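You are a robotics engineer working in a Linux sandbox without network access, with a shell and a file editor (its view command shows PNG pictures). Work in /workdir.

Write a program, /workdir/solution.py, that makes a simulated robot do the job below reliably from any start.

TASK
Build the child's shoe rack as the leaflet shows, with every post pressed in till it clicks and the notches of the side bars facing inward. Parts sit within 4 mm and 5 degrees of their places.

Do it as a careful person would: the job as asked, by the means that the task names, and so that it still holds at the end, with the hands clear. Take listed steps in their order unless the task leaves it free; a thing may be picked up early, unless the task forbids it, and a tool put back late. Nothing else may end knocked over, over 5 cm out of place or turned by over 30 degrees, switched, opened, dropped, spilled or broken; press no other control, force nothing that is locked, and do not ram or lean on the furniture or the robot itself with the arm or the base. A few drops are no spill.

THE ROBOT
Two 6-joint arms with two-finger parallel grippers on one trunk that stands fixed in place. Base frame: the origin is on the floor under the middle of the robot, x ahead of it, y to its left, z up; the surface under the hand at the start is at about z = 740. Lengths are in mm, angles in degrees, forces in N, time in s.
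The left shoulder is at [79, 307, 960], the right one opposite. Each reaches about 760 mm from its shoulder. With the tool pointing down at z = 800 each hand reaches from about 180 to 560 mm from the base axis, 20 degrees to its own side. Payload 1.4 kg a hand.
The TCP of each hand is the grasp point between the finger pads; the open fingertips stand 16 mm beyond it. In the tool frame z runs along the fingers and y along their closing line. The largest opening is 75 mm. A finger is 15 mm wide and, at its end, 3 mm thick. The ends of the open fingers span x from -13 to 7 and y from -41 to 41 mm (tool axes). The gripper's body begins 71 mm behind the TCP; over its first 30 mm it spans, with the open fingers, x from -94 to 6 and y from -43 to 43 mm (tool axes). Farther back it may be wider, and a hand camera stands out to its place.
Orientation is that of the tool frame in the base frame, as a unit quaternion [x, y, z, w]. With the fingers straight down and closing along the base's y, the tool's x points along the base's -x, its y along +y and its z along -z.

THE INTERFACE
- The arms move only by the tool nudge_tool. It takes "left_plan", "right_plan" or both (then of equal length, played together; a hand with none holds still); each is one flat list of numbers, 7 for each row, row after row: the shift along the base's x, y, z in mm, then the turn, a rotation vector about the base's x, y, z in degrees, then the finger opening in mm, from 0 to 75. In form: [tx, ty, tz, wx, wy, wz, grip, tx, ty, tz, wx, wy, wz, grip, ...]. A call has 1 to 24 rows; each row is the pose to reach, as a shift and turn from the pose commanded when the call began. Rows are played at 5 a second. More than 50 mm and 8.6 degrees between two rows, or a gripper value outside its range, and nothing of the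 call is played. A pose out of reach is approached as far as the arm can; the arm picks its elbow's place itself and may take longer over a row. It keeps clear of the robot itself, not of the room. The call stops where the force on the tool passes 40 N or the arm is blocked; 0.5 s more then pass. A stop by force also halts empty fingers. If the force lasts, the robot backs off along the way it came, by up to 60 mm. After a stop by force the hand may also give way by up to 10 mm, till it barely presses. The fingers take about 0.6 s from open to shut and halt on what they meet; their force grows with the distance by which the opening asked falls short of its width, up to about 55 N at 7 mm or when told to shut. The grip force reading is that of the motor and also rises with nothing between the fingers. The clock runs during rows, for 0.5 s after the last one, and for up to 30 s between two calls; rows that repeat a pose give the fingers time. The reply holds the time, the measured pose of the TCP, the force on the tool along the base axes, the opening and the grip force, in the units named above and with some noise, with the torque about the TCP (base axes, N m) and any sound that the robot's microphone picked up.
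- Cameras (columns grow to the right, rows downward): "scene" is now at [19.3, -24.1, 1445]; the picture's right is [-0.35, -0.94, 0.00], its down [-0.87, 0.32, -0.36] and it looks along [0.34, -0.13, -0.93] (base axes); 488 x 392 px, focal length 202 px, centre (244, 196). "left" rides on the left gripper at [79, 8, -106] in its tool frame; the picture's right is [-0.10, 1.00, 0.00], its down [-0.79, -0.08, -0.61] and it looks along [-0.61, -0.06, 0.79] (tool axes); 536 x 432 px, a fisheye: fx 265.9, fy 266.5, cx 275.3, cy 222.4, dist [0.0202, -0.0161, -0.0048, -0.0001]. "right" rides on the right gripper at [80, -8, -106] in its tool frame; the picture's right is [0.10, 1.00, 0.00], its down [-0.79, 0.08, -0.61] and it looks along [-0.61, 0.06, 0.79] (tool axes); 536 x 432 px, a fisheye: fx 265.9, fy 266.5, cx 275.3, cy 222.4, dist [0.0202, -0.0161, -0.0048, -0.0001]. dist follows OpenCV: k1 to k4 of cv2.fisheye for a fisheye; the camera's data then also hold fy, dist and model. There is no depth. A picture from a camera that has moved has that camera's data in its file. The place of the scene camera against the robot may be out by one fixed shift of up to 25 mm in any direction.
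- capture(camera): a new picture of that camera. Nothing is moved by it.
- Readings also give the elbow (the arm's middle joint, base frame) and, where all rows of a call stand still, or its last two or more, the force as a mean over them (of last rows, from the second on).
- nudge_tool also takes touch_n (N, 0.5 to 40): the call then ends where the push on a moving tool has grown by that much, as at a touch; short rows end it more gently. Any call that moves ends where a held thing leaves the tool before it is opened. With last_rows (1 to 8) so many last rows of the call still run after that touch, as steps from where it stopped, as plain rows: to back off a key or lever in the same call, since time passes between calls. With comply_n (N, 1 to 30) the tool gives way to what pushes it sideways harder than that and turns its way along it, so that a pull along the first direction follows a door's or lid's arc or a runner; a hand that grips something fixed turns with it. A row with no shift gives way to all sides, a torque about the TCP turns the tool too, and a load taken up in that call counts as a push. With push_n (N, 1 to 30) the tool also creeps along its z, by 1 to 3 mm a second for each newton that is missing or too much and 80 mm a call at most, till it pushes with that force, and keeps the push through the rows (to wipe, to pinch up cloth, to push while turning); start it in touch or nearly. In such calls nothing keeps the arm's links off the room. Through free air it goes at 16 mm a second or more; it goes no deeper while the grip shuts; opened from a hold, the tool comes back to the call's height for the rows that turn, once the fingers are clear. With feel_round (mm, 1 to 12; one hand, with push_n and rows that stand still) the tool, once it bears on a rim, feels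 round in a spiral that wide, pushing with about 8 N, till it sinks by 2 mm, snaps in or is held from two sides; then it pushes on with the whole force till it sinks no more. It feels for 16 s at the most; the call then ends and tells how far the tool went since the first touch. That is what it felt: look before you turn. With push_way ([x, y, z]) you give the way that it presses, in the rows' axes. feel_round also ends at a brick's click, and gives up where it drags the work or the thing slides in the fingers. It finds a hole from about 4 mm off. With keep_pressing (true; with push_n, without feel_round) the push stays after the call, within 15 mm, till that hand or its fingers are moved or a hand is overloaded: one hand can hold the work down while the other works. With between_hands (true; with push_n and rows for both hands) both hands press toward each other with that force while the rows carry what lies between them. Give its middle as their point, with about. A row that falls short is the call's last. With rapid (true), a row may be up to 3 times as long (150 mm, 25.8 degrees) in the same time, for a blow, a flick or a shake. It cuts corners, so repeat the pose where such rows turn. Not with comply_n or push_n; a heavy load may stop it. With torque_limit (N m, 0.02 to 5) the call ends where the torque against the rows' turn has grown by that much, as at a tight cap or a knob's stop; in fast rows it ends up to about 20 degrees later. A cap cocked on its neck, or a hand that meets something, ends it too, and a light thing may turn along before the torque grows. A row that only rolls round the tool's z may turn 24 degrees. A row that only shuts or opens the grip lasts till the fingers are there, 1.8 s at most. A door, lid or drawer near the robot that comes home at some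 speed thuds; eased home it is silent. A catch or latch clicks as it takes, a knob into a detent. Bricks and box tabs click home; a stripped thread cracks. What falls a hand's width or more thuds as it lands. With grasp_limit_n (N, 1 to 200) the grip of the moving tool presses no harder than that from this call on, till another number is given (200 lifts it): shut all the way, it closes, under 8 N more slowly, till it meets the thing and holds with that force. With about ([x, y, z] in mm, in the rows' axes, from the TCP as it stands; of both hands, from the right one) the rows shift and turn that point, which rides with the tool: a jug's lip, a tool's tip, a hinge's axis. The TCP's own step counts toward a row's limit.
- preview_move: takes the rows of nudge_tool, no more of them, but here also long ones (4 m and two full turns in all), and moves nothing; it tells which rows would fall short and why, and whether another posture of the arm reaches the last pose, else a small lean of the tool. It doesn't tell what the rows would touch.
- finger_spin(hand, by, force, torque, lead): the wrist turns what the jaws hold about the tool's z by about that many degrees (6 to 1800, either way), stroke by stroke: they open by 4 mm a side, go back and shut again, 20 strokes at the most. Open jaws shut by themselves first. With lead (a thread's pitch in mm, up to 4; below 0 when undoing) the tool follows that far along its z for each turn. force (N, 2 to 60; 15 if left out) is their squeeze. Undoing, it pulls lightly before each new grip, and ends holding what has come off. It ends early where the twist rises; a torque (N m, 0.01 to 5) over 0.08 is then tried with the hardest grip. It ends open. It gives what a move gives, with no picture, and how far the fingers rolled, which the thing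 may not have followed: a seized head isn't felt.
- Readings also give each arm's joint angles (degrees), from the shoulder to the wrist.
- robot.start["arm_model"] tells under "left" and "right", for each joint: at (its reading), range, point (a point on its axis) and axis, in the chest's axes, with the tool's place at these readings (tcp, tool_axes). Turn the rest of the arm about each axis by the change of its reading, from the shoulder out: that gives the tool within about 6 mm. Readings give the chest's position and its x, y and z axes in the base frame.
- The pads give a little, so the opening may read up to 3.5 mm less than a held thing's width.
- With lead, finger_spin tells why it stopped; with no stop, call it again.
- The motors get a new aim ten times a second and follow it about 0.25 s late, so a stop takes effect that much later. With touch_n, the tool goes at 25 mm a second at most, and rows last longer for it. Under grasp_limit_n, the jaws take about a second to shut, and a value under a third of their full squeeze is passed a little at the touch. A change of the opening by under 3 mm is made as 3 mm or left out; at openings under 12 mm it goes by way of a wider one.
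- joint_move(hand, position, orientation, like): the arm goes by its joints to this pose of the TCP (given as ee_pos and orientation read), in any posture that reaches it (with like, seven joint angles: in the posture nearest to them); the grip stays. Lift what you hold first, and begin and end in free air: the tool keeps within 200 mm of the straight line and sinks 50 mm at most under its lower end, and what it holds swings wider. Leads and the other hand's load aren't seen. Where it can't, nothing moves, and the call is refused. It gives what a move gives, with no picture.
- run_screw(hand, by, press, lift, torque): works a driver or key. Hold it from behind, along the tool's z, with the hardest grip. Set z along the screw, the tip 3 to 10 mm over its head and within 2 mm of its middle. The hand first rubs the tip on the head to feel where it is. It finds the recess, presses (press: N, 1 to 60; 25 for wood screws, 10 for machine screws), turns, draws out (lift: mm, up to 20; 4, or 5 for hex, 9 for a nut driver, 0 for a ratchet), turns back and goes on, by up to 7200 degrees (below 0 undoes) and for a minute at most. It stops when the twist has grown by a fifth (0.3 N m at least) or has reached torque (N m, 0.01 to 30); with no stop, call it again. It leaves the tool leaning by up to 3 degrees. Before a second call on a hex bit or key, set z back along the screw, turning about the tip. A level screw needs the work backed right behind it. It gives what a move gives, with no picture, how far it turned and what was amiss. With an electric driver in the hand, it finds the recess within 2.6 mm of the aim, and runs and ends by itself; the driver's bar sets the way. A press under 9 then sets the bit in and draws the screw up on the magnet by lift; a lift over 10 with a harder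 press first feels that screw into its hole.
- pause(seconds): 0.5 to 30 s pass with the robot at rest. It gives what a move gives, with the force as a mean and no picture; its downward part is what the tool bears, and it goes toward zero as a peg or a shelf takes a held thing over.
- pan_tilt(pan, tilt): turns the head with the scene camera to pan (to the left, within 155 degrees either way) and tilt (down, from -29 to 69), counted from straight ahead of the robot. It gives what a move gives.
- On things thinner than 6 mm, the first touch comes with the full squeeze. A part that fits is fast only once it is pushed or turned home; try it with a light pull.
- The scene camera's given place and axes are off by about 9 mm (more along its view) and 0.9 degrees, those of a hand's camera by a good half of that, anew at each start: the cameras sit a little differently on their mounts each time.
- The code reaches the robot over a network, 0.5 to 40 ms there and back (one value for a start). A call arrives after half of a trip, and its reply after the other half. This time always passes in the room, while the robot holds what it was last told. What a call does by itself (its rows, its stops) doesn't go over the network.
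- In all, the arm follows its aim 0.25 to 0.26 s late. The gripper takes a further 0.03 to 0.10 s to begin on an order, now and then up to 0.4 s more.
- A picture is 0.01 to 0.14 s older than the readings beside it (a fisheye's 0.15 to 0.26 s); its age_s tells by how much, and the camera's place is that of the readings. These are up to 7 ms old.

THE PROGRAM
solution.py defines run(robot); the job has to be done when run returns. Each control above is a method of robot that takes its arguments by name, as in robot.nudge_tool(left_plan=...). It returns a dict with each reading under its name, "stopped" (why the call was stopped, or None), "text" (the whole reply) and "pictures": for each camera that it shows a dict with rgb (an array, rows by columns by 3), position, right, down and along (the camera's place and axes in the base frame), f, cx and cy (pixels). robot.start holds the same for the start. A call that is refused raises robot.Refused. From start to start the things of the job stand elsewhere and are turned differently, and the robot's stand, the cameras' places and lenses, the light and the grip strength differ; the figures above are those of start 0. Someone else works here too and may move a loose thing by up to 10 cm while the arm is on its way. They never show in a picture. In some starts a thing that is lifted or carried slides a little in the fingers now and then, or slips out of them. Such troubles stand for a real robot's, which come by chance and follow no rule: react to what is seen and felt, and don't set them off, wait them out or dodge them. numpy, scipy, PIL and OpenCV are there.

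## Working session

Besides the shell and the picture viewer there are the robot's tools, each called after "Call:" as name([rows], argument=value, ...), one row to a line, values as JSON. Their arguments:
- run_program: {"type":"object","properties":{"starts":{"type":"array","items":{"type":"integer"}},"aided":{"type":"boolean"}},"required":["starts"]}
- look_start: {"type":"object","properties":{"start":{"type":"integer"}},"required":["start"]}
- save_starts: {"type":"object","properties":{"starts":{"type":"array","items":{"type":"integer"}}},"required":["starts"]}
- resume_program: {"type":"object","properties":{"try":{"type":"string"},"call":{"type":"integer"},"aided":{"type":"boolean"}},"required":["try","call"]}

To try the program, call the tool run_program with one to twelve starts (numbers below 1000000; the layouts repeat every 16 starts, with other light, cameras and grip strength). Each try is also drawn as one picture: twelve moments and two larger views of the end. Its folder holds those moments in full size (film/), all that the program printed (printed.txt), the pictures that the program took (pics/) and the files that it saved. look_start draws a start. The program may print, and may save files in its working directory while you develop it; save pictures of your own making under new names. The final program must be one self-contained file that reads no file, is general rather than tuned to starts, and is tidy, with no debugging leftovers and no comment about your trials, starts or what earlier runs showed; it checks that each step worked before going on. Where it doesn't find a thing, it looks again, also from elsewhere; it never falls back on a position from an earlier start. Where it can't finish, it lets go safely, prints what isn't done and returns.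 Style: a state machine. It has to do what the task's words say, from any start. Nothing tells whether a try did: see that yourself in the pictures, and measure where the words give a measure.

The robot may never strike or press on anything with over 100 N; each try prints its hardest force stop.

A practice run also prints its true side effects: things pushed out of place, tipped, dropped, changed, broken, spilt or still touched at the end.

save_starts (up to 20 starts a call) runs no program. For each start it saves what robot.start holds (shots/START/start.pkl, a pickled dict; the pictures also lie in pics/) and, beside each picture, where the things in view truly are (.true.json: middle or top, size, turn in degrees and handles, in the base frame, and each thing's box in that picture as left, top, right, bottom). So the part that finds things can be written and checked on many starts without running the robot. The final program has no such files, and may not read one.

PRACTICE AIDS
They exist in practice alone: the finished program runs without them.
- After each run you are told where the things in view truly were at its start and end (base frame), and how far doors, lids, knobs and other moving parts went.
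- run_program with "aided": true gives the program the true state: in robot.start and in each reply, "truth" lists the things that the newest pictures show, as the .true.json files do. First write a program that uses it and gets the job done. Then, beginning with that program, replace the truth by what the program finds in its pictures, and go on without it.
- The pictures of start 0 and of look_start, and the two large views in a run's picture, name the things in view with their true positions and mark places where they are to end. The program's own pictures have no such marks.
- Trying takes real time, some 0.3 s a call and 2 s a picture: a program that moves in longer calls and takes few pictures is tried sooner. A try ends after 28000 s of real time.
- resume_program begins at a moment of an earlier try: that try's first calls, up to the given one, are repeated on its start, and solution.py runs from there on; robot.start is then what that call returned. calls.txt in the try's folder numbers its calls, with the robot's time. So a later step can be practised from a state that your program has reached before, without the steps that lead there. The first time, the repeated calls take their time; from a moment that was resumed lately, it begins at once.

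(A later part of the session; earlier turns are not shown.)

```bash
cd /workdir; cat src/c_belief.py src/d_sight.py
```

```text
# ---------------------------------------------------------------- what is believed about the arms and the things

class Thing:
    """One thing of the kit. Its pose is None while it is not found, and counts from the tool while it is held."""

    def __init__(self, kind, slot):
        self.kind, self.slot = kind, slot
        self.pose = self.hand = self.base = None
        self.built = False
        self.side = 0.0
        self.seen = self.misses = 0


class Belief:
    """A Kalman filter over the errors of both arms' joints, the cameras' mounts and the poses of the things.

    A joint truly stands at its reading plus an offset, its play, its sag under the arm's weight and a slow drift.
    """

    PLAY = np.array([0.22, 0.16, 0.1, 0.08, 0.12, 0.1]) * DEG
    SAG = np.array([0, 0.1, 0.1, 0.5, 0.5, 0]) * DEG
    USUAL_TORQUE = np.array([0, 7, 5.5, 0.5, 0, 0])
    DRIFT = np.array([0.12, 0.12, 0.15, 0.15, 0.15, 0.15]) * DEG

    def __init__(self, start):
        self.kin = {hand: Kinematics(start, hand) for hand in HANDS}
        self.joints = {"left": slice(0, 24), "right": slice(24, 48)}
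        self.lenses = {"left": slice(48, 54), "right": slice(54, 60), "scene": slice(60, 66)}
        self.things = [Thing(kind, slice(66 + 6 * i, 72 + 6 * i)) for i, kind in enumerate(KIT)]
        self.shelf = self.things[0]
        self.size = self.things[-1].slot.stop
        self.P = np.zeros((self.size, self.size))
        self.errors = {hand: np.r_[np.zeros(6), self.PLAY, self.SAG, np.zeros(6)] for hand in HANDS}
        self.mounts = dict(MOUNTS, scene=np.eye(4))
        self.q, self.lean, self.opening = {}, {}, {}
        for hand in HANDS:
            deviations = np.r_[np.full(6, 1.8 * DEG), np.full(6, 0.06 * DEG), 0.7 * self.SAG, self.DRIFT]
            self.P[self.joints[hand], self.joints[hand]] = np.diag(deviations ** 2)
            self.P[self.lenses[hand], self.lenses[hand]] = spread([2.5, 2.5, 7], 0.35)

    def of(self, *kinds):
        return [t for t in self.things if t.kind in kinds]

    def known(self):
        return [t for t in self.things if t.pose is not None]

    def held(self, hand):
        return next((t for t in self.things if t.hand == hand), None)

    def group(self, thing):
        """The thing and all that stands in it."""
        return [thing] + [t for t in self.known() if t.base is thing]

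    # The arms.

    def moved(self, hand, q, lean, opening):
        """Takes new joint readings, and the side (-1 to 1) toward which each joint was last driven."""
        if hand in self.q:
            keep = np.exp(-norm(q - self.q[hand]) / (60 * DEG))
            drift = np.arange(self.size)[self.joints[hand]][18:]
            self.errors[hand][18:] *= keep
            self.P[drift] *= keep
            self.P[:, drift] *= keep
            self.P[drift, drift] += (1 - keep ** 2) * self.DRIFT ** 2 + (0.04 * DEG * (lean - self.lean[hand])) ** 2
        self.q[hand], self.lean[hand], self.opening[hand] = q, lean, opening

    def jolt(self, hand):
        """The arm is bent by a touch, or springs back from one."""
        drift = np.arange(self.size)[self.joints[hand]][18:]
        self.P[drift, drift] += self.DRIFT ** 2

    def head_at(self, T):
        slot = self.lenses["scene"]
        self.mounts["scene"], self.P[slot], self.P[:, slot] = T, 0, 0
        self.P[slot, slot] = spread(16, 0.7)

    def error_terms(self, hand, q, lean):
        sag = self.kin[hand].weight_torque(q) - self.USUAL_TORQUE
        return np.hstack([np.eye(6), np.diag(-lean), np.diag(sag), np.eye(6)])

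    def joint_error(self, hand, q, lean):
        return self.error_terms(hand, q, lean) @ self.errors[hand]

    def angles(self, hand):
        return self.q[hand] + self.joint_error(hand, self.q[hand], self.lean[hand])

    def tool(self, hand):
        return self.kin[hand].forward(self.angles(hand))

    def arm(self, hand):
        return arm_balls(self.kin[hand], self.angles(hand), self.opening[hand])[0]

    # Poses, and how they move (as twists in the base frame) with the filter's state.

    def camera(self, name):
        return self.tool(name) @ self.mounts[name] if name in HANDS else self.mounts[name]

    def where(self, thing):
        return self.tool(thing.hand) @ thing.pose if thing.hand else thing.pose

    def hand_moves(self, hand):
        moves = np.zeros((6, self.size))
        if hand in HANDS:
            terms = self.error_terms(hand, self.q[hand], self.lean[hand])
            moves[:, self.joints[hand]] = self.kin[hand].jacobian(self.angles(hand), np.zeros(3)) @ terms
        return moves

    def camera_moves(self, name):
        moves = self.hand_moves(name)
        moves[:, self.lenses[name]] = adjoint(self.camera(name))
        return moves

    def thing_moves(self, thing):
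        moves = self.hand_moves(thing.hand)
        moves[:, thing.slot] = adjoint(self.where(thing))
        return moves

    def doubt(self, thing, moves):
        """Covariance of the thing's pose, in its own axes, against something that moves as given."""
        A = adjoint(inv(self.where(thing))) @ (self.thing_moves(thing) - moves)
        return A @ self.P @ A.T

    # Measurements.

    def observe(self, residual, information, slope):
        """Weighs in a cost r' H r / 2 + slope' r; residual() gives the twist r and its derivative by the state."""
        total = np.zeros(self.size)
        for _ in range(3):
            r, A = residual()
            PA = self.P @ A.T
            gain = PA @ np.linalg.inv(np.eye(6) + information @ A @ PA)
            step = -gain @ (information @ (r - A @ total) + slope) - total
            total += step
            for hand in HANDS:
                self.errors[hand] += step[self.joints[hand]]
            for name, slot in self.lenses.items():
                self.mounts[name] = self.mounts[name] @ twist(step[slot])
            for thing in self.known():
                thing.pose = thing.pose @ twist(step[thing.slot])
            if np.abs(A @ step)[:3].max() < 1.5 and np.abs(A @ step)[3:].max() < 0.5 * DEG:
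                break
        self.P -= gain @ information @ PA.T
        self.P = (self.P + self.P.T) / 2

    def observe_thing(self, name, thing, fit):
        def residual():
            T = self.where(thing)
            moves = self.thing_moves(thing) - self.camera_moves(name)
            return local(self.camera(name) @ fit.pose, T), adjoint(inv(T)) @ moves
        self.observe(residual, fit.information, fit.slope)

    def observe_mount(self, hand, mount, information, slope):
        self.observe(lambda: (local(mount, self.mounts[hand]), np.eye(self.size)[self.lenses[hand]]), information, slope)

    # Things that are moved.

    def derive(self, thing, A, noise):
        """From now on the thing's error is A times the state, plus noise."""
        rows = A @ self.P
        self.P[thing.slot], self.P[:, thing.slot] = rows, rows.T
        self.P[thing.slot, thing.slot] = rows @ A.T + noise

    def put(self, thing, T, noise, base=None):
        """Sets a thing, with all that stands in it, down at T: by itself or fixed to a base."""
        riders = [(rider, inv(thing.pose) @ rider.pose) for rider in self.group(thing)[1:]]
        thing.pose, thing.hand, thing.base, thing.misses = T, None, base, 0
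        moves = self.thing_moves(base) if base else np.zeros((6, self.size))
        self.derive(thing, adjoint(inv(T)) @ moves, noise)
        for rider, seat in riders:
            self.put(rider, T @ seat, SEATED, thing)

    def loosen(self, thing, frame, covariance):
        """The thing, with all that stands in it, may have moved by a twist in the axes of the frame."""
        A = np.zeros((self.size, 6))
        for member in self.group(thing):
            A[member.slot] = adjoint(inv(self.where(member)) @ frame)
        self.P += A @ covariance @ A.T

    def hand_to(self, thing, hand):
        """The thing stays where it is, and rides with the hand (or, for None, with nothing) from now on."""
        T = self.where(thing)
        self.derive(thing, adjoint(inv(T)) @ (self.thing_moves(thing) - self.hand_moves(hand)), 0)
        thing.pose, thing.hand, thing.base = inv(self.tool(hand)) @ T if hand else T, hand, None

    def clamp(self, thing):
        """The jaws have centred the held thing and laid it against their faces."""
        R, y = thing.pose[:3, :3], np.array([0, 1.0, 0])
        if thing.kind.round:
            T = aligned(R[:, 2], unit(R[:, 2] * [1, 0, 1])) @ thing.pose
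        else:
            face = R[:, 0] if abs(R[1, 0]) > abs(R[1, 2]) else R[:, 2]
            T = aligned(face, np.sign(face[1]) * y) @ thing.pose
        thing.pose = shifted(T, -y * apply(T, thing.kind.shape.ball[:3])[1])
        A = adjoint(thing.pose)
        free = np.linalg.solve(A, np.diag([1, 0, 1, 0, 1, 0]) @ A)
        noise = carried(spread([1, 0.25, 1], [0.3, 1.5, 0.3]), np.eye(4), thing.pose)
        self.derive(thing, free @ np.eye(self.size)[thing.slot], noise)

    def turn_round(self, thing):
        """A bar's notches are on its other side."""
        thing.pose = thing.pose @ turn("z", 180)
        self.derive(thing, adjoint(turn("z", 180)) @ np.eye(self.size)[thing.slot], 0)

    def lose(self, thing):
        thing.pose = thing.hand = thing.base = None
        thing.built, thing.side, thing.misses = False, 0.0, 0
# ---------------------------------------------------------------- pictures

def stand_out(rgb, colour):
    """A number for each pixel that is high on things of the colour and low round them.

    Silver may be lighter or darker than what is behind it, so for it all three channels are kept.
    """
    r, g, b = rgb[..., 0], rgb[..., 1], rgb[..., 2]
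    if colour == "teal":
        return 0.9 * np.log(np.maximum(g - r, 0) + 25)
    if colour == "orange":
        return 0.9 * np.log(np.maximum(r - g, 0) + 25)
    if colour == "wood":
        return 0.7 * np.log(np.maximum(r - b, 0) + 30) + 0.3 * np.log(g + 20)
    if colour == "bright":
        return np.log(np.minimum(r, 0.5 * (r + b)) + 20)
    if colour == "silver":
        return 0.6 * np.log(rgb + 20)
    return -1.4 * np.log(np.maximum(np.maximum(r, g), b) + 20)


def sample(image, uv):
    flat = uv.astype(np.float32).reshape(len(uv), -1, 2)
    values = cv2.remap(image, flat[..., 0], flat[..., 1], cv2.INTER_LINEAR, borderMode=cv2.BORDER_REPLICATE)
    return values.reshape(uv.shape[:-1] + image.shape[2:])


class View:
    """One picture with its lens. Points are given in the camera's axes."""

    def __init__(self, name, picture):
        self.name, self.rgb = name, picture["rgb"].astype(np.float32)
        self.focal = np.array([picture["f"], picture.get("fy", picture["f"])])
        self.centre = np.array([picture["cx"], picture["cy"]]) - 0.5
        self.bend = np.r_[picture["dist"][::-1], 1] if picture.get("model") == "fisheye" else None
        axes = np.array([picture["right"], picture["down"], picture["along"]]).T
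        self.given = pose(Rotation.from_matrix(axes).as_matrix(), picture["position"])
        self.open = np.zeros(self.rgb.shape[:2], np.uint8)
        self.open[5:-5, 5:-5] = 1
        self.signals = {}

    def pixels(self, P):
        if self.bend is None:
            return P[..., :2] / np.maximum(P[..., 2:], 1e-3) * self.focal + self.centre
        radius = norm(P[..., :2]) + 1e-9
        angle = np.arctan2(radius, P[..., 2])
        bent = angle * np.polyval(self.bend, np.minimum(angle ** 2, 1.6))
        return P[..., :2] * (bent / radius)[..., None] * self.focal + self.centre

    def cover(self, mask, points, grow):
        """Clears the mask where the hull of the points is seen."""
        hull = cv2.convexHull(np.clip(self.pixels(points), -2000, 2000).astype(np.int32))
        cv2.fillConvexPoly(mask, hull, 0)
        cv2.polylines(mask, [hull], True, 0, 2 * grow)

    def cover_hand(self, mount, opening):
        """Leaves out the rim of the fisheye and what the camera's own gripper hides."""
        rows, columns = np.indices(self.open.shape)
        self.open[(np.hypot(columns - self.centre[0], rows - self.centre[1]) > 262) | (rows > self.centre[1] + 72)] = 0
        for side, (a, b) in itertools.product((-1, 1), zip(FINGER, FINGER[1:])):
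            corners = [(x, side * (opening / 2 + y), z) for z, thickness, _, back in (a, b)
                       for x in (back, FINGER_FRONT) for y in (0, thickness)]
            self.cover(self.open, apply(inv(mount), corners), 5)

    def shows(self, P, mask=None):
        mask = self.open if mask is None else mask
        uv = np.clip(self.pixels(P) + 0.5, 0, np.array(mask.shape[::-1]) - 1).astype(int)
        return mask[uv[..., 1], uv[..., 0]] > 0

    def signal(self, colour):
        if colour not in self.signals:
            self.signals[colour] = cv2.GaussianBlur(stand_out(self.rgb, colour), (0, 0), 1.0)
        return self.signals[colour]

    def contrast(self, uv, normal, colour, depth):
        """How well the picture bears out an outline at these pixels; the thing reaches the given depth inward."""
        inside, outside = (sample(self.signal(colour), uv + k * normal) for k in (-2.5, 2.5))
        if colour != "silver":
            return np.clip(inside - outside, -0.1, 0.5)
        deep, beyond = (sample(self.signal(colour), uv + k * normal) for k in (-depth, 5.5))
        return sum(k * np.minimum(norm(x - outside), 0.4) for k, x in ((0.6, inside), (0.6, deep), (-0.6, beyond)))

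    def linearise(self, X, points, out):
        """For outline points of a thing at X: pixels, outward normals, and how the pixels move with its twist."""
        P, R = apply(X, points), X[:3, :3]
        uv = self.pixels(P)
        shift = np.stack([(self.pixels(P + 0.01 * axis) - uv) / 0.01 for axis in R.T], -1)
        moves = np.concatenate([shift, np.cross(points[:, None], shift)], -1)
        along = (shift @ np.cross(out, points - inv(X)[:3, 3])[..., None])[..., 0]
        normal = unit(along[:, ::-1] * [1, -1])
        normal *= np.sign(np.sum(normal * (shift @ out[..., None])[..., 0], 1))[:, None]
        return uv, normal, moves

    def edges(self, uv, normal, colour, reach):
        """How far out along each normal the colour ends, and whether it does so within reach."""
        def profile(offsets):
            line = uv[:, None] + offsets[..., None] * normal[:, None]
            return sum(sample(self.rgb, line + k * normal[:, None, ::-1] * [1, -1]) for k in (-1, 0, 1)) / 3
        steps = np.arange(-reach.max() - 3, reach.max() + 6, 0.5)
        fall = -2 * gaussian_filter1d(stand_out(profile(steps[None]), colour), 1.6, axis=1, order=1)
        merit = 0
        if colour == "silver":
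            fall = norm(fall)
            merit = -0.8 * np.minimum(sum(np.roll(fall, -k, 1) for k in range(5, 11)) / 6, 0.12)
        peak = (fall >= maximum_filter(fall, (1, 3))) & (np.abs(steps) <= reach[:, None]) & (fall > (0.04 if colour == "silver" else 0.08))
        merit += np.minimum(fall, 0.12 if colour == "silver" else 0.25) * np.exp(-0.5 * (steps / reach[:, None]) ** 2) + 0.2 * np.minimum(fall, 0.25 if colour == "silver" else 9)
< truncated lines 313-411 >
...         unsure = np.linalg.inv(prior + (J.T @ J / len(J) if H is None else H / 20))
            reach = np.clip(1.5 + soft + 1.5 * np.sqrt(np.sum(J @ unsure * J, 1)), 2, 18)
            offset, found = view.edges(uv, normal, kind.colour, reach)
            x, away = np.zeros(7), np.r_[local(start, X), 0]
            for scale in (2, 1, 0.5, 0, 0):
                residual = offset - J @ x
                weight = found * 4 * min(1, 80 / len(J)) / (1 + (residual / (0.7 + soft + scale * reach / 3)) ** 2) ** 2
                H = J.T @ (weight[:, None] * J)
                x = np.linalg.solve(H + prior, J.T @ (weight * offset) - prior @ away)
            X = X @ twist(x[:6])
        residual = offset - J @ x
        information = H[:6, :6] - np.outer(H[6, :6], H[6, :6]) / (H[6, 6] + prior[6, 6])
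        floor = spread(0.15, 0.3 / kind.length / DEG)
        if soft:
            floor = carried(spread([15, 0.7, 0.4], [0.2, 8, 1]), turn("z", heading(inv(X)[:3, 3])), np.eye(4))
        floor *= max(1, norm(apply(X, points).mean(0)) / view.focal[0]) ** 2
        blunt = np.linalg.inv(np.eye(6) + information @ floor)
        share = np.mean(found & (np.abs(residual) < 1.2 + soft))
        return Fit(X, blunt @ information, -blunt @ J[:, :6].T @ (weight * residual), share, len(J))

    def follow(self, view, thing):
        """Refines a known thing's pose, and counts whether it was seen or missed."""
        belief = self.belief
        X = inv(belief.camera(view.name)) @ belief.where(thing)
        doubt = belief.doubt(thing, belief.camera_moves(view.name))
        fit = self.fit(view, thing.kind, X, doubt, self.surroundings(view.name, thing=thing))
        if fit and fit.share > 0.5:
            belief.observe_thing(view.name, thing, fit)
            thing.seen, thing.misses = thing.seen + 1, 0
            if thing.kind in BARS and not thing.built and abs(thing.side) < 2:
                self.tell_side(view, thing, fit.pose)
        elif fit and fit.count > 25 and fit.share < 0.35:
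            thing.misses += 1
        return fit

    def follow_all(self, view, things):
        """Follows the things, the largest in the picture first, since they steady the camera's pose for the rest."""
        back = inv(self.belief.camera(view.name))

        def prominence(thing):
            balls = moved_balls(back @ self.belief.where(thing), thing.kind.balls)
            return np.sum(view.shows(balls[:, :3]) * np.sqrt(balls[:, 3]) / norm(balls[:, :3])) * (1 - 0.7 * thing.kind.round)
        return {thing: self.follow(view, thing) for thing in sorted(things, key=prominence, reverse=True)}

    def tell_side(self, view, bar, X):
        """Weighs on which side a bar's notches are, by which way round its faces explain the shading better."""
        grid = np.stack(np.meshgrid(np.arange(-8, 8.1, 1), np.arange(-52, 52.1, 1.3), [32.5]), -1).reshape(-1, 3)
        P = apply(X, grid)
        P = P[view.shows(P)]
        P = P[self.unhidden(P, P, None, *self.surroundings(view.name, thing=bar))]
        if len(P) < 500:
            return
        shade, left_over = np.log(sample(view.rgb, view.pixels(P)[None])[0].max(1) + 20), []
        for T in (X, X @ turn("z", 180)):
            eye, rays = inv(T)[:3, 3], unit(P) @ T[:3, :3]
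            hit = eye + rays * np.minimum(bar.kind.shape.cast(eye, rays), 1e4)[:, None]
            face = np.select([norm(hit) > 200, hit[:, 2] > 33.6, np.abs(hit[:, 0]) > 9.1, np.abs(hit[:, 2] - 19) < 0.1,
                              np.abs(hit[:, 0] + 6) < 0.1], range(5), 5)
            means = np.bincount(face, shade) / np.maximum(np.bincount(face), 1)
            left_over.append(np.mean((shade - means[face]) ** 2))
        bar.side += np.log(left_over[1] / left_over[0]) * len(P) / len(grid)
        if bar.side < 0:
            bar.side = -bar.side
            self.belief.turn_round(bar)

    def from_above(self, view, height, xs, ys):
        """Pixels of a level grid over the table, and its points in the camera's axes."""
        grid = np.stack(np.meshgrid(xs, ys, [TABLE + height], indexing="ij"), -1)[:, :, 0]
        P = apply(inv(self.belief.camera(view.name)), grid)
        return view.pixels(P), P

    def bare(self, view, thing=None):
        """Mask of the pixels that no known thing and no arm accounts for."""
        mask, (things, arms) = view.open.copy(), self.surroundings(view.name, thing=thing)
        for kind, X in things:
            points = apply(X, kind.shape.points)
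            if view.shows(points).any():
                view.cover(mask, points, 2)
        for x, y, z, r in arms[arms[:, 2] > arms[:, 3]]:
            view.cover(mask, apply(aligned(UP, unit([x, y, z])), RING * r) + [x, y, z], 1)
        return mask

    def candidates(self, view, kind, depths, thing=None):
        """Places and headings on the table at which a blob of the kind's colour and size lies, the clearest first."""
        cell = 2.5 if kind.round else 4.0
        xs, ys = np.arange(*depths, cell), np.arange(-700, 700, cell)
        uv, P = self.from_above(view, 12 if kind.round else 24, xs, ys)
        usable = view.shows(P, self.bare(view, thing)) & (norm(P) < (1100 if view.name == "scene" else 520))
        if usable.sum() < 500:
            return []
        values = sample(view.signal("bright" if kind is RAIL else kind.colour), uv)
        values = np.clip(values - np.median(values[usable]), -0.2, 0.8) * usable.astype(np.float32)
        offsets = np.arange(-int(kind.shape.ball[3] / cell) - 6, 1) * cell
        offsets = np.stack(np.meshgrid(*[np.r_[offsets, -offsets[-2::-1]]] * 2, indexing="ij"), -1)
        headings, responses = np.arange(0, 180, 2 if kind is RAIL else 5), []
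        for angle in headings:
            plan = offsets @ turn("z", angle)[:2, :2]
            beyond = np.min([(np.abs(plan - box[:2]) - box[2:]).max(2) for box in kind.footprint], 0)
            inner, ring = (beyond < 0) * 1.0, (np.abs(beyond - 9) < 5) * 1.0
            responses.append(cv2.filter2D(values, -1, inner / inner.sum() - ring / ring.sum(), borderType=cv2.BORDER_CONSTANT))
        best, which = np.max(responses, 0), np.argmax(responses, 0)
        peaks = np.argwhere((best == maximum_filter(best, int(44 / cell))) & (best > 0.17))
        return [(xs[i], ys[j], headings[which[i, j]]) for i, j in sorted(peaks, key=lambda p: -best[tuple(p)])[:8]]

    def locate(self, view, thing, x, y, angle):
        """The best fit of the thing, lying in any of its ways, near a place on the table: score, fit and resting pose."""
        belief, kind, fits = self.belief, thing.kind, []
        back, surroundings = inv(belief.camera(view.name)), self.surroundings(view.name, thing=thing)
        frame = at(x, y, TABLE) @ turn("z", angle)
        for rest in kind.rests:
            A = adjoint(inv(frame @ rest)) @ belief.camera_moves(view.name)
            doubt = np.linalg.inv(np.linalg.inv(A @ belief.P @ A.T) + np.linalg.inv(spread(4, 1)))
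            doubt += carried(self.lying_doubt(kind, 10), frame, frame @ rest)
            fit = self.fit(view, kind, back @ frame @ rest, doubt, surroundings)
            if fit and kind is RAIL:
                X = self.slide(view, fit.pose)
                fit = None if X is None else self.fit(view, kind, X, spread(1.5, 0.3), surroundings)
            if fit and fit.count > 30 and view.shows(apply(fit.pose, kind.ends)).all():
                fits.append((fit.share - 0.08 * (rest is not kind.rests[0]), fit, frame, rest))
            if fits and fits[0][0] > 0.85:
                break
        return max(fits, key=lambda f: f[0], default=(0,))

    @staticmethod
    def slide(view, X):
        """Moves a rail along itself to where the bright line in the picture ends; None if that has no clear end."""
        z, length = np.arange(-300, 301), int(RAIL.length)
        lines = apply(X, z[:, None, None] * UP + np.outer([0, -10, 10], unit(np.cross(UP, inv(X)[:3, 3]))))
        values, shown = sample(view.signal("bright"), view.pixels(lines)), view.shows(lines[:, 0])
        ridge = (np.clip(values[:, 0] - values[:, 1:].mean(1), 0, 0.4) - 0.15) * shown
        rise = 8 * gaussian_filter1d(values[:, 0], 2.5, order=1) * shown
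        ends = np.clip([rise[:-length], -rise[length:]], 0, 0.6)
        best = np.argmax(np.convolve(ridge, np.ones(length + 1), "valid") / 20 + ends.sum(0))
        return X @ at(0, 0, z[best] + length / 2) if ends[:, best].max() > 0.3 else None

    @staticmethod
    def lying_doubt(kind, mm):
        height = 2 if kind.round else 0.2
        return spread([mm, mm, height], [0.1, 0.08 * height + 0.1, min(8, 0.8 * mm / kind.length / DEG)])

    def discover(self, view, depths):
        """Looks, between two values of x, for the things that have no pose or have twice not been found at it."""
        belief = self.belief
        for kind in [SHELF] if view.name == "scene" else [SHELF, *BARS, BLOCK, HOLDER, POST, RAIL]:
            store = next((t for t in belief.of(*STORES) if STORES[t.kind][0] is kind), None)
            if store and store.pose is None:
                continue
            if store:
                self.restock(view, store)
            missing = [t for t in belief.of(kind) if t.pose is None
                       or (t.misses > 1 and not (t.base or t.hand or kind in STORES))]
            places = self.candidates(view, kind, depths, missing[0]) if missing else []
            finds = [self.locate(view, missing[0], *place) for place in places]
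            least = 0.65 if kind.width else 0.5
            for _, fit, frame, rest in sorted((f for f in finds if f[0] > least), key=lambda f: -f[0]):
                if not missing or self.taken(missing[0], belief.camera(view.name) @ fit.pose):
                    continue
                thing = missing[0]
                belief.put(thing, frame @ rest, carried(self.lying_doubt(kind, 40), frame, frame @ rest))
                belief.observe_thing(view.name, thing, fit)
                thing.side = 0.0
                if kind not in STORES or self.stock(view, thing):
                    self.follow_all(view, belief.group(missing.pop(0)))

    def shows_in(self, view, part, T):
        """The share of a part's outline that the picture shows at T; None if too little would be in view."""
        X = inv(self.belief.camera(view.name)) @ T
        fit = self.fit(view, part.kind, X, spread(1, 0.3), self.surroundings(view.name, thing=part))
        return fit.share if fit and fit.count > 20 else None

    def stock(self, view, store):
        """Fills the post block or the rail holder; where the picture doesn't show the parts, it was something else."""
        belief, (kind, slots, doubt) = self.belief, STORES[store.kind]
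        for part, slot in zip(belief.of(kind), slots):
            belief.put(part, store.pose @ slot, doubt, store)
        shares = [share for part in belief.of(kind) if (share := self.shows_in(view, part, part.pose)) is not None]
        if len(shares) < 4 or np.median(shares) < 0.6:
            for thing in belief.group(store):
                belief.lose(thing)
        return store.pose is not None

    def restock(self, view, store):
        """Looks for missing posts or rails in the free places of their store."""
        kind, slots, doubt = STORES[store.kind]
        for T in store.pose @ np.array(slots):
            part = next((t for t in self.belief.of(kind) if t.pose is None), None)
            if part and not self.taken(part, T, store) and (self.shows_in(view, part, T) or 0) > 0.8:
                self.belief.put(part, T, doubt, store)

    def taken(self, thing, T, but=None):
        """Whether another thing already fills the place."""
        points = apply(T, thing.kind.balls[:, :3])
        return any(np.mean(t.kind.solid.distance(apply(inv(self.belief.where(t)), points)) < 4) > 0.15
                   for t in self.belief.known() if t is not but and t not in self.belief.group(thing))

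    def back_of_table(self, view):
        """Where the window begins, where the leaflet stands before it, and how far to the left the leaflet goes."""
        def step(profile, places):
            rise = gaussian_filter1d(profile, 2.0, order=1)
            return places[np.argmax(rise >= 0.6 * rise.max()) + 2]
        x, y = self.belief.shelf.pose[:2, 3]
        xs, ys = np.arange(x + 90, x + 340, 2.5), np.arange(y - 330, y + 600, 2.5)
        light = sample(view.signal("bright"), self.from_above(view, 0, xs, ys)[0])
        window = step(np.quantile(light[:, ys > y + 150], 0.4, axis=1), xs)
        leaflet = step(np.quantile(light[:, ys < y - 100], 0.3, axis=1), xs)
        strip = light[(xs > leaflet + 5) & (xs < leaflet + 35)][:, ys < y + 100]
        return np.array([window, leaflet, step(np.median(strip, 0)[::-1], ys[ys < y + 100][::-1])])

    def find_fingers(self, hand, views):
        """Measures how the camera sits on its hand from the open fingers, which stay put in all its pictures."""
        view, edges = views[0], finger_edges()
        images = [cv2.GaussianBlur(np.sqrt(v.rgb + 10), (0, 0), 0.8) for v in views]
        slopes = [(cv2.Sobel(image, -1, 1, 0) / 8, cv2.Sobel(image, -1, 0, 1) / 8) for image in images]

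        def strength(uv, normal, used):
            return np.mean([np.minimum(norm(sample(dx, uv) * normal[..., :1] + sample(dy, uv) * normal[..., 1:]), 0.8)
                            for dx, dy in used], 0)
        points, tangents = edges.reshape(-1, 3), np.gradient(edges, axis=1).reshape(-1, 3)
        start = inv(MOUNTS[hand])
        out = unit(np.cross(tangents, points - MOUNTS[hand][:3, 3]))
        normal = view.linearise(start, points, out)[1]
        shifts = np.array(list(itertools.product(np.arange(-9, 9.1, 0.9), np.arange(-9, 9.1, 0.9), range(-20, 21, 2))))
        uv = view.pixels(apply(start, points[::3]) + shifts[:, None])
        X = shifted(start, shifts[np.minimum(strength(uv, normal[::3], slopes[:3]), 0.45).mean(1).argmax()])
        for reach in (3, 2.5, 2, 1.5, 1.5):
            uv, normal, moves = view.linearise(X, points, out)
            steps = np.arange(-reach, reach + 0.01, 0.125)
            profile = strength(uv[:, None] + steps[:, None] * normal[:, None], normal[:, None], slopes)
            offset = steps[profile.argmax(1)]
            weight = (np.abs(offset) < reach) * (profile.max(1) > 0.2) / (1 + (3 * offset / reach) ** 2)
            J = (normal[:, None] @ moves)[:, 0] @ adjoint(inv(X))
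            H, prior = J.T @ (weight[:, None] * J), np.linalg.inv(spread(10, 0.35))
            x = np.linalg.solve(H + prior, J.T @ (weight * offset) + prior @ local(inv(start), inv(X)))
            X = twist(x) @ X
        if weight.mean() > 0.3:
            blunt = np.linalg.inv(np.eye(6) + H @ spread([0.2, 0.2, 0.5], 0.1))
            self.belief.observe_mount(hand, inv(X), blunt @ H, blunt @ J.T @ (weight * (offset - J @ x)))
        return weight.mean() > 0.3
```

```bash
cd /workdir; sed -n 98,212p src/d_sight.py
```

```text
            return sum(sample(self.rgb, line + k * normal[:, None, ::-1] * [1, -1]) for k in (-1, 0, 1)) / 3
        steps = np.arange(-reach.max() - 3, reach.max() + 6, 0.5)
        fall = -2 * gaussian_filter1d(stand_out(profile(steps[None]), colour), 1.6, axis=1, order=1)
        merit = 0
        if colour == "silver":
            fall = norm(fall)
            merit = -0.8 * np.minimum(sum(np.roll(fall, -k, 1) for k in range(5, 11)) / 6, 0.12)
        peak = (fall >= maximum_filter(fall, (1, 3))) & (np.abs(steps) <= reach[:, None]) & (fall > (0.04 if colour == "silver" else 0.08))
        merit += np.minimum(fall, 0.12 if colour == "silver" else 0.25) * np.exp(-0.5 * (steps / reach[:, None]) ** 2) + 0.2 * np.minimum(fall, 0.25 if colour == "silver" else 9)
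        best = np.argmax(np.where(peak, merit, -9), 1)
        offset = steps[best]
        near = profile(offset[:, None] + np.arange(-2, 2.1, 0.5))
        step = near[:, :1] - near[:, -1:]
        inside = np.sum((near - near[:, -1:]) * step, 2) / (np.sum(step ** 2, 2) + 1e-3)
        return offset + np.clip(np.clip(inside, -0.2, 1.2).sum(1) / 2 - 2.25, -1, 1), peak.any(1)


class Fit:
    """A thing's pose in a camera's axes, what the picture tells about it, and the share of its outline that was met."""

    def __init__(self, X, information, slope, share, count):
        self.pose, self.information, self.slope, self.share, self.count = X, information, slope, share, count


class Sight:
    """Lays the outlines of the things over the edges in a picture, and finds things that are not known."""

    def __init__(self, belief):
        self.belief = belief
        self.random = np.random.default_rng(0)

    def view(self, name, picture):
        view = View(name, picture)
        if name in HANDS:
            view.cover_hand(self.belief.mounts[name], self.belief.opening[name])
        else:
            self.belief.head_at(view.given)
        return view

    def surroundings(self, name, camera=None, thing=None):
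        """The arms and the other things that may stand in the way, in the camera's axes."""
        back = inv(self.belief.camera(name) if camera is None else camera)
        gone = self.belief.group(thing) if thing and thing.misses > 1 else [thing]
        things = [(t.kind, back @ self.belief.where(t)) for t in self.belief.known() if t not in gone]
        arms = np.vstack([self.belief.arm(hand) for hand in HANDS if hand != name])
        return things, moved_balls(back, arms) + [0, 0, 0, 3]

    @staticmethod
    def unhidden(points, beside, colour, things, arms):
        """Which points are in plain view, with nothing of like colour behind the points beside them."""
        rays, far = unit(np.vstack([points, beside])), np.tile(norm(points), 2)
        outer = np.arange(len(rays)) >= len(points)
        depth = cast_balls(arms, np.zeros(3), rays).min(1)
        bad = (depth < far) | (outer & np.isfinite(depth) & (colour == "black"))
        for kind, X in things:
            eye, turned_rays = inv(X)[:3, 3], rays @ X[:3, :3]
            near = np.flatnonzero(np.isfinite(cast_balls(kind.shape.ball[None] + [0, 0, 0, 4], eye, turned_rays)))
            if len(near):
                depth = kind.shape.cast(eye, turned_rays[near])
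                alike = np.isfinite(depth) & (kind.colour == colour)
                if colour == "black":
                    alike |= kind.shape.shows_hole(eye, turned_rays[near])
                bad[near] |= (depth < far[near] - 0.5) | (outer[near] & alike)
        return ~bad.reshape(2, -1).any(0)

    def outline(self, view, kind, X, surroundings):
        points, out = kind.shape.outline(inv(X)[:3, 3], view.focal[0])
        P = apply(X, points)
        pixel = out @ X[:3, :3].T * norm(P)[:, None] / view.focal[0]
        keep = np.flatnonzero(view.shows(P))
        keep = keep[self.unhidden((P - pixel)[keep], (P + 3 * pixel)[keep], kind.colour, *surroundings)]
        return points[keep], out[keep]

    def search(self, view, kind, X, doubt, points, out):
        """Tries poses within the doubt for the best contrast across the outline."""
        every = max(1, len(points) // 100)
        uv, normal, moves = view.linearise(X, points[::every], out[::every])
        root = np.linalg.cholesky(doubt)
        _, sizes, ways = np.linalg.svd((normal[:, None] @ moves)[:, 0] @ root / np.sqrt(len(uv)), full_matrices=False)
        if sizes[0] < 1.2:
            return X
        depth, best = kind.breadth / 2 * view.focal[0] / norm(apply(X, points[::every]))[:, None], np.zeros(6)
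        for width in (2.8 * (sizes > 0.8), np.minimum(1, 2.5 / sizes) * (sizes > 0.8)):
            count = int(np.clip(np.prod(np.maximum(1, width * sizes)), 40, 12000))
            tries = best + width * np.vstack([np.zeros(6), self.random.uniform(-1, 1, (count, 6))])
            there = uv + (tries @ ways @ root.T @ moves.reshape(-1, 6).T).reshape(len(tries), -1, 2)
            contrast = view.contrast(there, normal, kind.colour, depth)
            best = tries[np.argmax(contrast.mean(1) - 0.002 * np.sum(tries ** 2, 1))]
        return X @ twist(root @ ways.T @ best)

    def fit(self, view, kind, start, doubt, surroundings):
        """The pose near start at which the outline meets the picture's edges; None if too little of it is in view."""
        doubt = doubt + spread(0.05, 0.02)
        points, out = self.outline(view, kind, start, surroundings)
        if len(points) < 12:
            return None
        X = self.search(view, kind, start, doubt, points, out)
        soft = kind.colour == "silver"
        prior = np.zeros((7, 7))
        prior[:6, :6], prior[6, 6] = np.linalg.inv(doubt), 0.3 if soft else 3
        H = None
        for _ in range(3):
            points, out = self.outline(view, kind, X, surroundings)
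            if len(points) < 12:
                return None
            uv, normal, moves = view.linearise(X, points, out)
            J = np.c_[(normal[:, None] @ moves)[:, 0], np.ones(len(uv))]
            unsure = np.linalg.inv(prior + (J.T @ J / len(J) if H is None else H / 20))
            reach = np.clip(1.5 + soft + 1.5 * np.sqrt(np.sum(J @ unsure * J, 1)), 2, 18)
            offset, found = view.edges(uv, normal, kind.colour, reach)
            x, away = np.zeros(7), np.r_[local(start, X), 0]
            for scale in (2, 1, 0.5, 0, 0):
                residual = offset - J @ x
                weight = found * 4 * min(1, 80 / len(J)) / (1 + (residual / (0.7 + soft + scale * reach / 3)) ** 2) ** 2
                H = J.T @ (weight[:, None] * J)
```

```bash
cd /workdir; cat src/e_room.py src/f_arm.py
```

```text
# ---------------------------------------------------------------- keeping clear

class Room:
    """What the arms must keep clear of, and ways round it."""

    FAR, ENOUGH = 45.0, 18.0

    def __init__(self, belief):
        self.belief = belief
        self.window, self.leaflet, self.leaflet_end = 560.0, 500.0, 0.0
        self.low = self.high = None
        self.filled, self.gone = (), ()
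        self.random = np.random.default_rng(1)

    @contextlib.contextmanager
    def foreseen(self, filled, gone):
        """For a while, some seats count as filled and the loose things of some kinds as gone."""
        self.filled, self.gone = filled, gone
        try:
            yield
        finally:
            self.filled, self.gone = (), ()

    def obstacles(self, ignore):
        things = [t for t in self.belief.known() if not (t in ignore or t.hand or t.kind in self.gone and not t.built)]
        return [(t.kind, t.pose) for t in things] + [(s.kind, self.belief.shelf.pose @ s.pose) for s in self.filled]

    def take_stock(self):
        """Only the part of the table on which the kit lies is taken to be free of other things."""
        points = np.vstack([apply(t.pose, t.kind.shape.points)[:, :2] for t in self.belief.known() if not t.hand]
                           + ([] if self.low is None else [[self.low, self.high]]))
        self.low, self.high = points.min(0), points.max(0)

    @staticmethod
    def trunk(P):
        """Distance from the robot's mast and from the plate that bears its arms."""
        beyond = np.stack([P[..., 0] - 160, P[..., 2] - 860], -1)
        return np.minimum(norm(np.maximum(beyond, 0)) + np.minimum(beyond.max(-1), 0), norm(P[..., :2]) - 70)

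    def walls(self, P):
        """Distance from the table, the window, the leaflet and the robot's trunk."""
        x, y, height = P[..., 0], P[..., 1], P[..., 2] - TABLE
        leaflet = np.maximum(self.leaflet + height * (self.window - self.leaflet) / 260 - x, y - self.leaflet_end)
        return np.min([height, self.window - x, leaflet, self.trunk(P)], 0)

    def unknown(self, P):
        """Distance from where other things may stand about."""
        y, height = P[..., 1], P[..., 2] - TABLE
        if self.low is None:
            return height - 135
        beyond = np.maximum(y - self.high[1], self.low[1] - y)
        return np.minimum(np.maximum(28 - beyond, height - 70), np.maximum(150 - beyond, height - 215))

    def distance(self, balls, ignore=()):
        """Distance of each ball from the room and from the things that no hand holds, up to FAR."""
        flat = balls.reshape(-1, 4)
        centres, radii = flat[:, :3], flat[:, 3]
        unknown = self.unknown(centres) - radii
        gaps = np.minimum(self.walls(centres), np.maximum(unknown, 3 + 0.06 * unknown) + radii)
        low = np.flatnonzero(centres[:, 2] - radii < TABLE + 270 + self.FAR)
        lows, highs = (centres[low] + k * (radii[low, None] + self.FAR) for k in (-1, 1))
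        for kind, T in self.obstacles(ignore):
            corners = apply(T, kind.shape.corners)
            near = low[np.all((highs > corners.min(0)) & (lows < corners.max(0)), 1)]
            if len(near):
                gaps[near] = np.minimum(gaps[near], kind.solid.distance(apply(inv(T), centres[near])))
        return np.minimum(gaps - radii, self.FAR).reshape(balls.shape[:-1])

    def body(self, hand, q, opening, load=None):
        """The balls of an arm and of its load, each grown by the room that it is to be given."""
        kin = self.belief.kin[hand]
        balls, room = arm_balls(kin, q, opening)
        balls[..., 3] += room
        if load:
            balls = np.concatenate([moved_balls(kin.forward(q) @ load.pose, load.kind.balls), balls], -2)
        return balls

    def own_gap(self, balls):
        """How far the hand of an arm's body is from the trunk and from that arm's shoulder."""
        hand = balls[..., :-LINK_BALLS, :]
        return np.minimum(ball_gaps(hand, balls[..., -3:, :]) + 20, np.min(self.trunk(hand[..., :3]) - hand[..., 3], -1))

    def clearance(self, hand, q, opening, load=None, ignore=(), alone=False):
        """The least distance of the arm from anything, for an array of postures."""
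        balls = self.body(hand, q, opening, load)
        gaps = self.distance(balls[..., :-UPPER_ARM, :], ignore).min(-1)
        gaps = np.minimum(gaps, self.own_gap(balls))
        if not alone:
            belief, other = self.belief, OTHER[hand]
            load = belief.held(other)
            others = self.body(other, belief.angles(other), belief.opening[other], None if load in ignore else load)
            gaps = np.minimum(gaps, ball_gaps(balls, others))
        return gaps

    def stops(self, kin, ends, count):
        """Postures that a way between two ends may pass: above and about the ends, and high up between them."""
        random, T = self.random, kin.forward(ends)
        back = unit((kin.points[0] - T[:, :3, 3]) * [1, 1, 0])
        rise, pull = random.uniform([10, -0.2], [240, 0.7], (count, 2, 2)).T
        raised = kin.inverse(shifted(np.array([T] * count), rise.T[..., None] * (UP + pull.T[..., None] * back)))
        turned_about = raised + random.normal(0, 1, raised.shape) * random.uniform(0, 25 * DEG, (count, 2, 1))
        hubs = ends[0] + random.uniform(-0.2, 1.2, (2 * count, 6)) * (ends[1] - ends[0]) + random.normal(0, 12 * DEG, (2 * count, 6))
        hubs[:count, 1:3] = random.uniform([-15, 55], [30, 110], (count, 2)) * DEG
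        stops = np.vstack([raised.reshape(-1, 6), turned_about.reshape(-1, 6), hubs])
        stops = stops[kin.margin(stops) > 4]
        _, y, z = kin.forward(stops)[:, :3, 3].T
        return stops[(np.abs(y) < 560) & (z < 1330)]

    def route(self, hand, goal, opening):
        """Postures that lead from where the arm is to the goal, clear of everything; None if there are none.

        The shortest way over a net of stops is tested leg by leg, and each leg that is not free is struck out.
        """
        kin, load = self.belief.kin[hand], self.belief.held(hand)
        ends = np.array([self.belief.angles(hand), goal])
        tight = self.clearance(hand, ends, opening, load)

        def apart(a, b):
            return norm((a[:, None] - b) * [1.5, 1.5, 1, 0.7, 0.7, 0.6]) / DEG + 1e-3

        def free(q, allowance):
            needed = np.minimum((tight + 0.7 * apart(q, ends)).min(1) - 3, self.ENOUGH - allowance)
            return self.clearance(hand, q, opening, load) > needed

        for count, longest, allowance in ((12, 500, 0), (50, 110, 0), (150, 80, self.ENOUGH / 2)):
            stops = self.stops(kin, ends, count)
            stops = np.vstack([ends, stops[free(stops, allowance)]])
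            lengths = apart(stops, stops)
            costs, tested = np.where(lengths < longest, lengths + 15, 0), set()
            while len(tested) < 100 + 6 * count:
                before, way = dijkstra(costs, indices=1, return_predecessors=True)[1], [0]
                while way[-1] > 1 or len(way) == 1:
                    way.append(before[way[-1]])
                if way[-1] != 1:
                    break
                for i, j in set(zip(way, way[1:])) - tested:
                    tested |= {(i, j), (j, i)}
                    if not free(np.linspace(stops[i], stops[j], int(lengths[i, j] / 1.8) + 2), allowance).all():
                        costs[i, j] = costs[j, i] = 0
                        break
                else:
                    return list(stops[way[1:-1]])
        return None
# ---------------------------------------------------------------- driving an arm

class Arm:
    """One soft arm. Each joint stops short of its aim by a band of friction, and each call blurs the aim a little.

    A small Kalman filter keeps track of the aim's error (a twist), the bands' widths and their middles.
    """

    STIFFNESS = np.array([80, 80, 80, 10, 10, 10]) * 1000.0
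    FRICTION = np.array([0.3, 0.45, 1.05, 1.3, 1.0, 0.75]) * DEG
    PLAY_TAKEN = np.array([0.15, 0.6, 0.5, 0.6, 0.5, 0.4]) * DEG
    LEAST_RUN = np.array([0.4, 0.8, 0.8, 1, 1, 1]) * DEG
    RUN_UP = 18.0

    def __init__(self, robot, hand, belief, arms):
        self.robot, self.hand, self.belief, self.arms = robot, hand, belief, arms
        self.kin = belief.kin[hand]
        self.friction, self.middle = self.FRICTION.copy(), np.zeros(6)
        self.P = np.diag(np.r_[np.zeros(6), 0.25 * self.FRICTION, 0.12 * self.FRICTION] ** 2)
        self.sides, self.opening, self.clicks = np.ones(6), WIDE, 0
        self.read(robot.start)
        self.restart()
        belief.moved(hand, self.q, np.zeros(6), self.width)

    def read(self, reply):
        """Takes the joint angles, sharpened by the finer reading of the tool's pose."""
        q = np.array(reply[self.hand + "_joint angles"])[JOINTS] * DEG
        T = pose(Rotation.from_quat(reply[self.hand + "_orientation"]).as_matrix(), reply[self.hand + "_ee_pos"])
        weights = np.array([10, 10, 10, 1000, 1000, 1000.0])
        A = self.kin.jacobian(q, T[:3, 3]) * weights[:, None]
        miss = weights * between(self.kin.forward(q), T)
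        self.q = q + np.linalg.solve(A.T @ A + np.eye(6) / (0.03 * DEG) ** 2, A.T @ miss)
        self.width = reply[self.hand + "_grip_width"]

    def take_clicks(self):
        clicks, self.clicks = self.clicks, 0
        return clicks

    def restart(self):
        """After a stop, and at the start, the arm aims at about where it is."""
        self.aim = self.q.copy()
        self.P[:6, :6] += spread(6, 1.5)

    # From the wanted readings to the aims.

    def band(self, q):
        return self.friction + np.eye(6)[1] * 0.085 * DEG * abs(self.kin.weight_torque(q)[1])

    def bend(self, q, point, force):
        """How far the joints give when the tool exerts a force at a point."""
        return force @ self.kin.jacobian(q, point)[:3] / self.STIFFNESS

    def rest(self, q):
        """The aim that keeps the joints at q in the middle of their bands."""
        load = self.belief.held(self.hand)
        if not load:
            return q + self.middle
        return q + self.middle + self.bend(q, (self.kin.forward(q) @ load.pose)[:3, 3], load.kind.weight * UP)

    def aim_for(self, q, sides):
        return self.rest(q) + sides * self.band(q)

    def reading_for(self, q, sides):
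        """The readings at which the joints truly stand at q."""
        if not np.isfinite(q).all():
            raise Trouble("a pose is out of reach")
        return q - self.belief.joint_error(self.hand, q, sides)

    def direction(self, start, end):
        """The side toward which each joint goes; one that hardly moves keeps its side."""
        return np.where(np.abs(end - start) > 0.12 * DEG, np.sign(end - start), self.sides)

    # Playing them.

    def play(self, aims, blur=None):
        """Moves through the aims. With blur, how exactly a joint ends at its band's edge, the filter learns from it."""
        began, aims = self.q, np.clip(aims, *(self.kin.limits + [0.5 * DEG, -0.5 * DEG]).T)
        rows = [row for start, end in zip([self.aim, *aims], aims) for row in self.steps(start, end)]
        for i in range(0, len(rows), 24):
            self.send(rows[i:i + 24])
        if blur:
            self.learn(began, rows, blur)
        self.belief.moved(self.hand, self.q, self.lean(), self.width)

    def steps(self, start, end):
        """The fewest even steps from one aim to another that a row may take."""
        for count in itertools.count(int(np.abs(end - start).max() / DEG / 7) + 1):
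            rows = np.linspace(start, end, count + 1)
            T = self.kin.forward(rows)
            turns = norm(logm(T[1:, :3, :3] @ np.swapaxes(T[:-1, :3, :3], 1, 2)))
            if norm(np.diff(T[:, :3, 3], axis=0)).max() < 40 and turns.max() < 7.5 * DEG:
                return rows[1:]

    def lean(self):
        return np.clip((self.aim - self.rest(self.q)) / self.PLAY_TAKEN, -1, 1)

    def send(self, rows):
        here = self.kin.forward(self.aim)
        plan = [np.r_[between(here, T) / [1, 1, 1, DEG, DEG, DEG], self.opening] for T in self.kin.forward(np.array(rows))]
        plan = {self.hand + "_plan": np.ravel(plan).tolist()}
        try:
            preview = self.robot.preview_move(**plan)["text"]
            if "short" in preview:
                raise Trouble(preview)
            reply = self.robot.nudge_tool(**plan)
        except self.robot.Refused as refusal:
            raise Trouble(f"a move was refused: {refusal}") from refusal
        self.aim = rows[-1]
        self.P[:6, :6] += spread(0.35, 0.08)
        self.clicks += sum(len(re.findall("snap|click", line)) for line in reply["text"].splitlines() if "heard" in line)
        for arm in self.arms.values():
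            arm.read(reply)
            if reply["stopped"] and arm is not self:
                arm.restart()
            self.belief.moved(arm.hand, arm.q, self.belief.lean[arm.hand], arm.width)
        if reply["stopped"] or "out of reach" in reply["text"]:
            self.restart()
            raise Trouble(reply["stopped"] or "a move fell short")

    def learn(self, q, rows, blur):
        """Compares how far the joints lag behind their aim with what was expected."""
        band, offset, run = self.band(self.q), self.rest(self.q) - self.q, np.zeros(6)
        for aim in rows:
            step = np.clip(q, aim - offset - band, aim - offset + band) - q
            q, run = q + step, np.where(step * run < 0, 0, run) + step
        lag = self.aim - offset - self.q
        driven = (np.abs(run) > 0.25 * DEG) & ((self.aim - offset - q) * np.sign(run) > 0.9 * band)
        sides = np.where(driven, np.sign(run), np.sign(lag) * (np.abs(lag) > band))
        surprise = np.where(sides != 0, lag - sides * band, 0)
        T = self.kin.forward(self.q)
        J = self.kin.jacobian(self.q, T[:3, 3])
        J = np.linalg.inv(np.vstack([J[:3], T[:3, :3].T @ J[3:]]))
        if np.abs(surprise).max() > 1.5 * DEG:
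            self.P[:6, :6] += spread(15, 4)
        H = np.hstack([-J, np.diag(sides), np.eye(6)])
        noise = J @ spread(0.45, 0.05) @ J.T + np.diag(np.where(sides != 0, blur * self.FRICTION, 10 * DEG) ** 2)
        gain = self.P @ H.T @ np.linalg.inv(H @ self.P @ H.T + noise)
        step = gain @ surprise
        self.P -= gain @ H @ self.P
        self.P[6:, 6:] += np.diag(np.tile(0.015 * self.FRICTION, 2) ** 2)
        self.aim = self.aim + J @ step[:6]
        self.friction, self.middle = self.friction + step[6:12], self.middle + step[12:]

    # Kinds of move.

    def leg(self, start, goal):
        """Aims for a quick move from one true posture to another."""
        self.sides = self.direction(start, goal)
        first, last = (self.aim_for(self.reading_for(q, self.sides), self.sides) for q in (start, goal))
        return [first + 0.1 * (last - first), last, last]

    def legs(self, postures):
        postures = [self.belief.angles(self.hand), *postures]
        return [aim for start, goal in zip(postures, postures[1:]) for aim in self.leg(start, goal)]

    def travel(self, postures):
        aims = self.legs(postures)
        self.play(aims + aims[-1:], 0.3)

    def settle(self, T, way, vias=()):
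        """Comes to rest exactly at T: each joint makes its last run from a known side, as for going on along the way."""
        goal, before = self.kin.inverse(np.array([T, shifted(T, -self.RUN_UP * way)]))
        sides = self.direction(before, goal)
        lead = sides * np.maximum(np.abs(np.nan_to_num(goal - before)), self.LEAST_RUN)
        end = self.reading_for(goal, sides)
        aims = self.legs([*vias, goal - lead])[:-2]
        aims += [self.aim_for(end - lead, self.sides)] * 2
        self.sides = sides
        self.play(aims + [self.aim_for(end - k * lead, sides) for k in (2 / 3, 1 / 3, 0, 0, 0)], 0.08)

    def glide(self, T, way, length, step=8.0, blur=None):
        """Goes in a straight line along the way, for the given length, to T."""
        left = np.linspace(length, 0, int(length / step) + 2)
        postures = self.kin.inverse(np.array([shifted(T, -d * way) for d in left]))
        sides = self.sides = self.direction(postures[0], postures[-1])
        aims = []
        for q in postures[1:]:
            q = self.reading_for(q, sides)
            aims.append(np.where((q - self.q) * sides > 0.03 * DEG, self.aim_for(q, sides), self.aim_for(self.q, 0.6 * sides)))
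        self.play(aims + aims[-1:], blur)

    def withdraw(self, way, length):
        """Backs off in a straight line, as far as the arm reaches."""
        here = self.belief.tool(self.hand)
        while length > 10 and self.kin.margin(self.kin.inverse(shifted(here, length * way))) < 1:
            length -= 10
        self.glide(shifted(here, length * way), way, length, 12, 0.3)

    def press(self, q, point, force):
        """Pushes straight down at a point, from the readings q at which the push is nil."""
        bend, band = self.bend(q, point, -force * UP), self.band(q)
        aim = q + self.middle + bend + np.clip(2 * bend / band, -1, 1) * band
        self.play([self.aim + k * (aim - self.aim) for k in (0.25, 0.5, 0.75, 1, 1, 1)])

    def relax(self, q):
        aim = q + self.middle
        self.play([self.aim + k * (aim - self.aim) for k in (1 / 3, 2 / 3, 1, 1)])

    def grip(self, opening):
        self.opening = opening
        self.play([self.aim] * 2)
```

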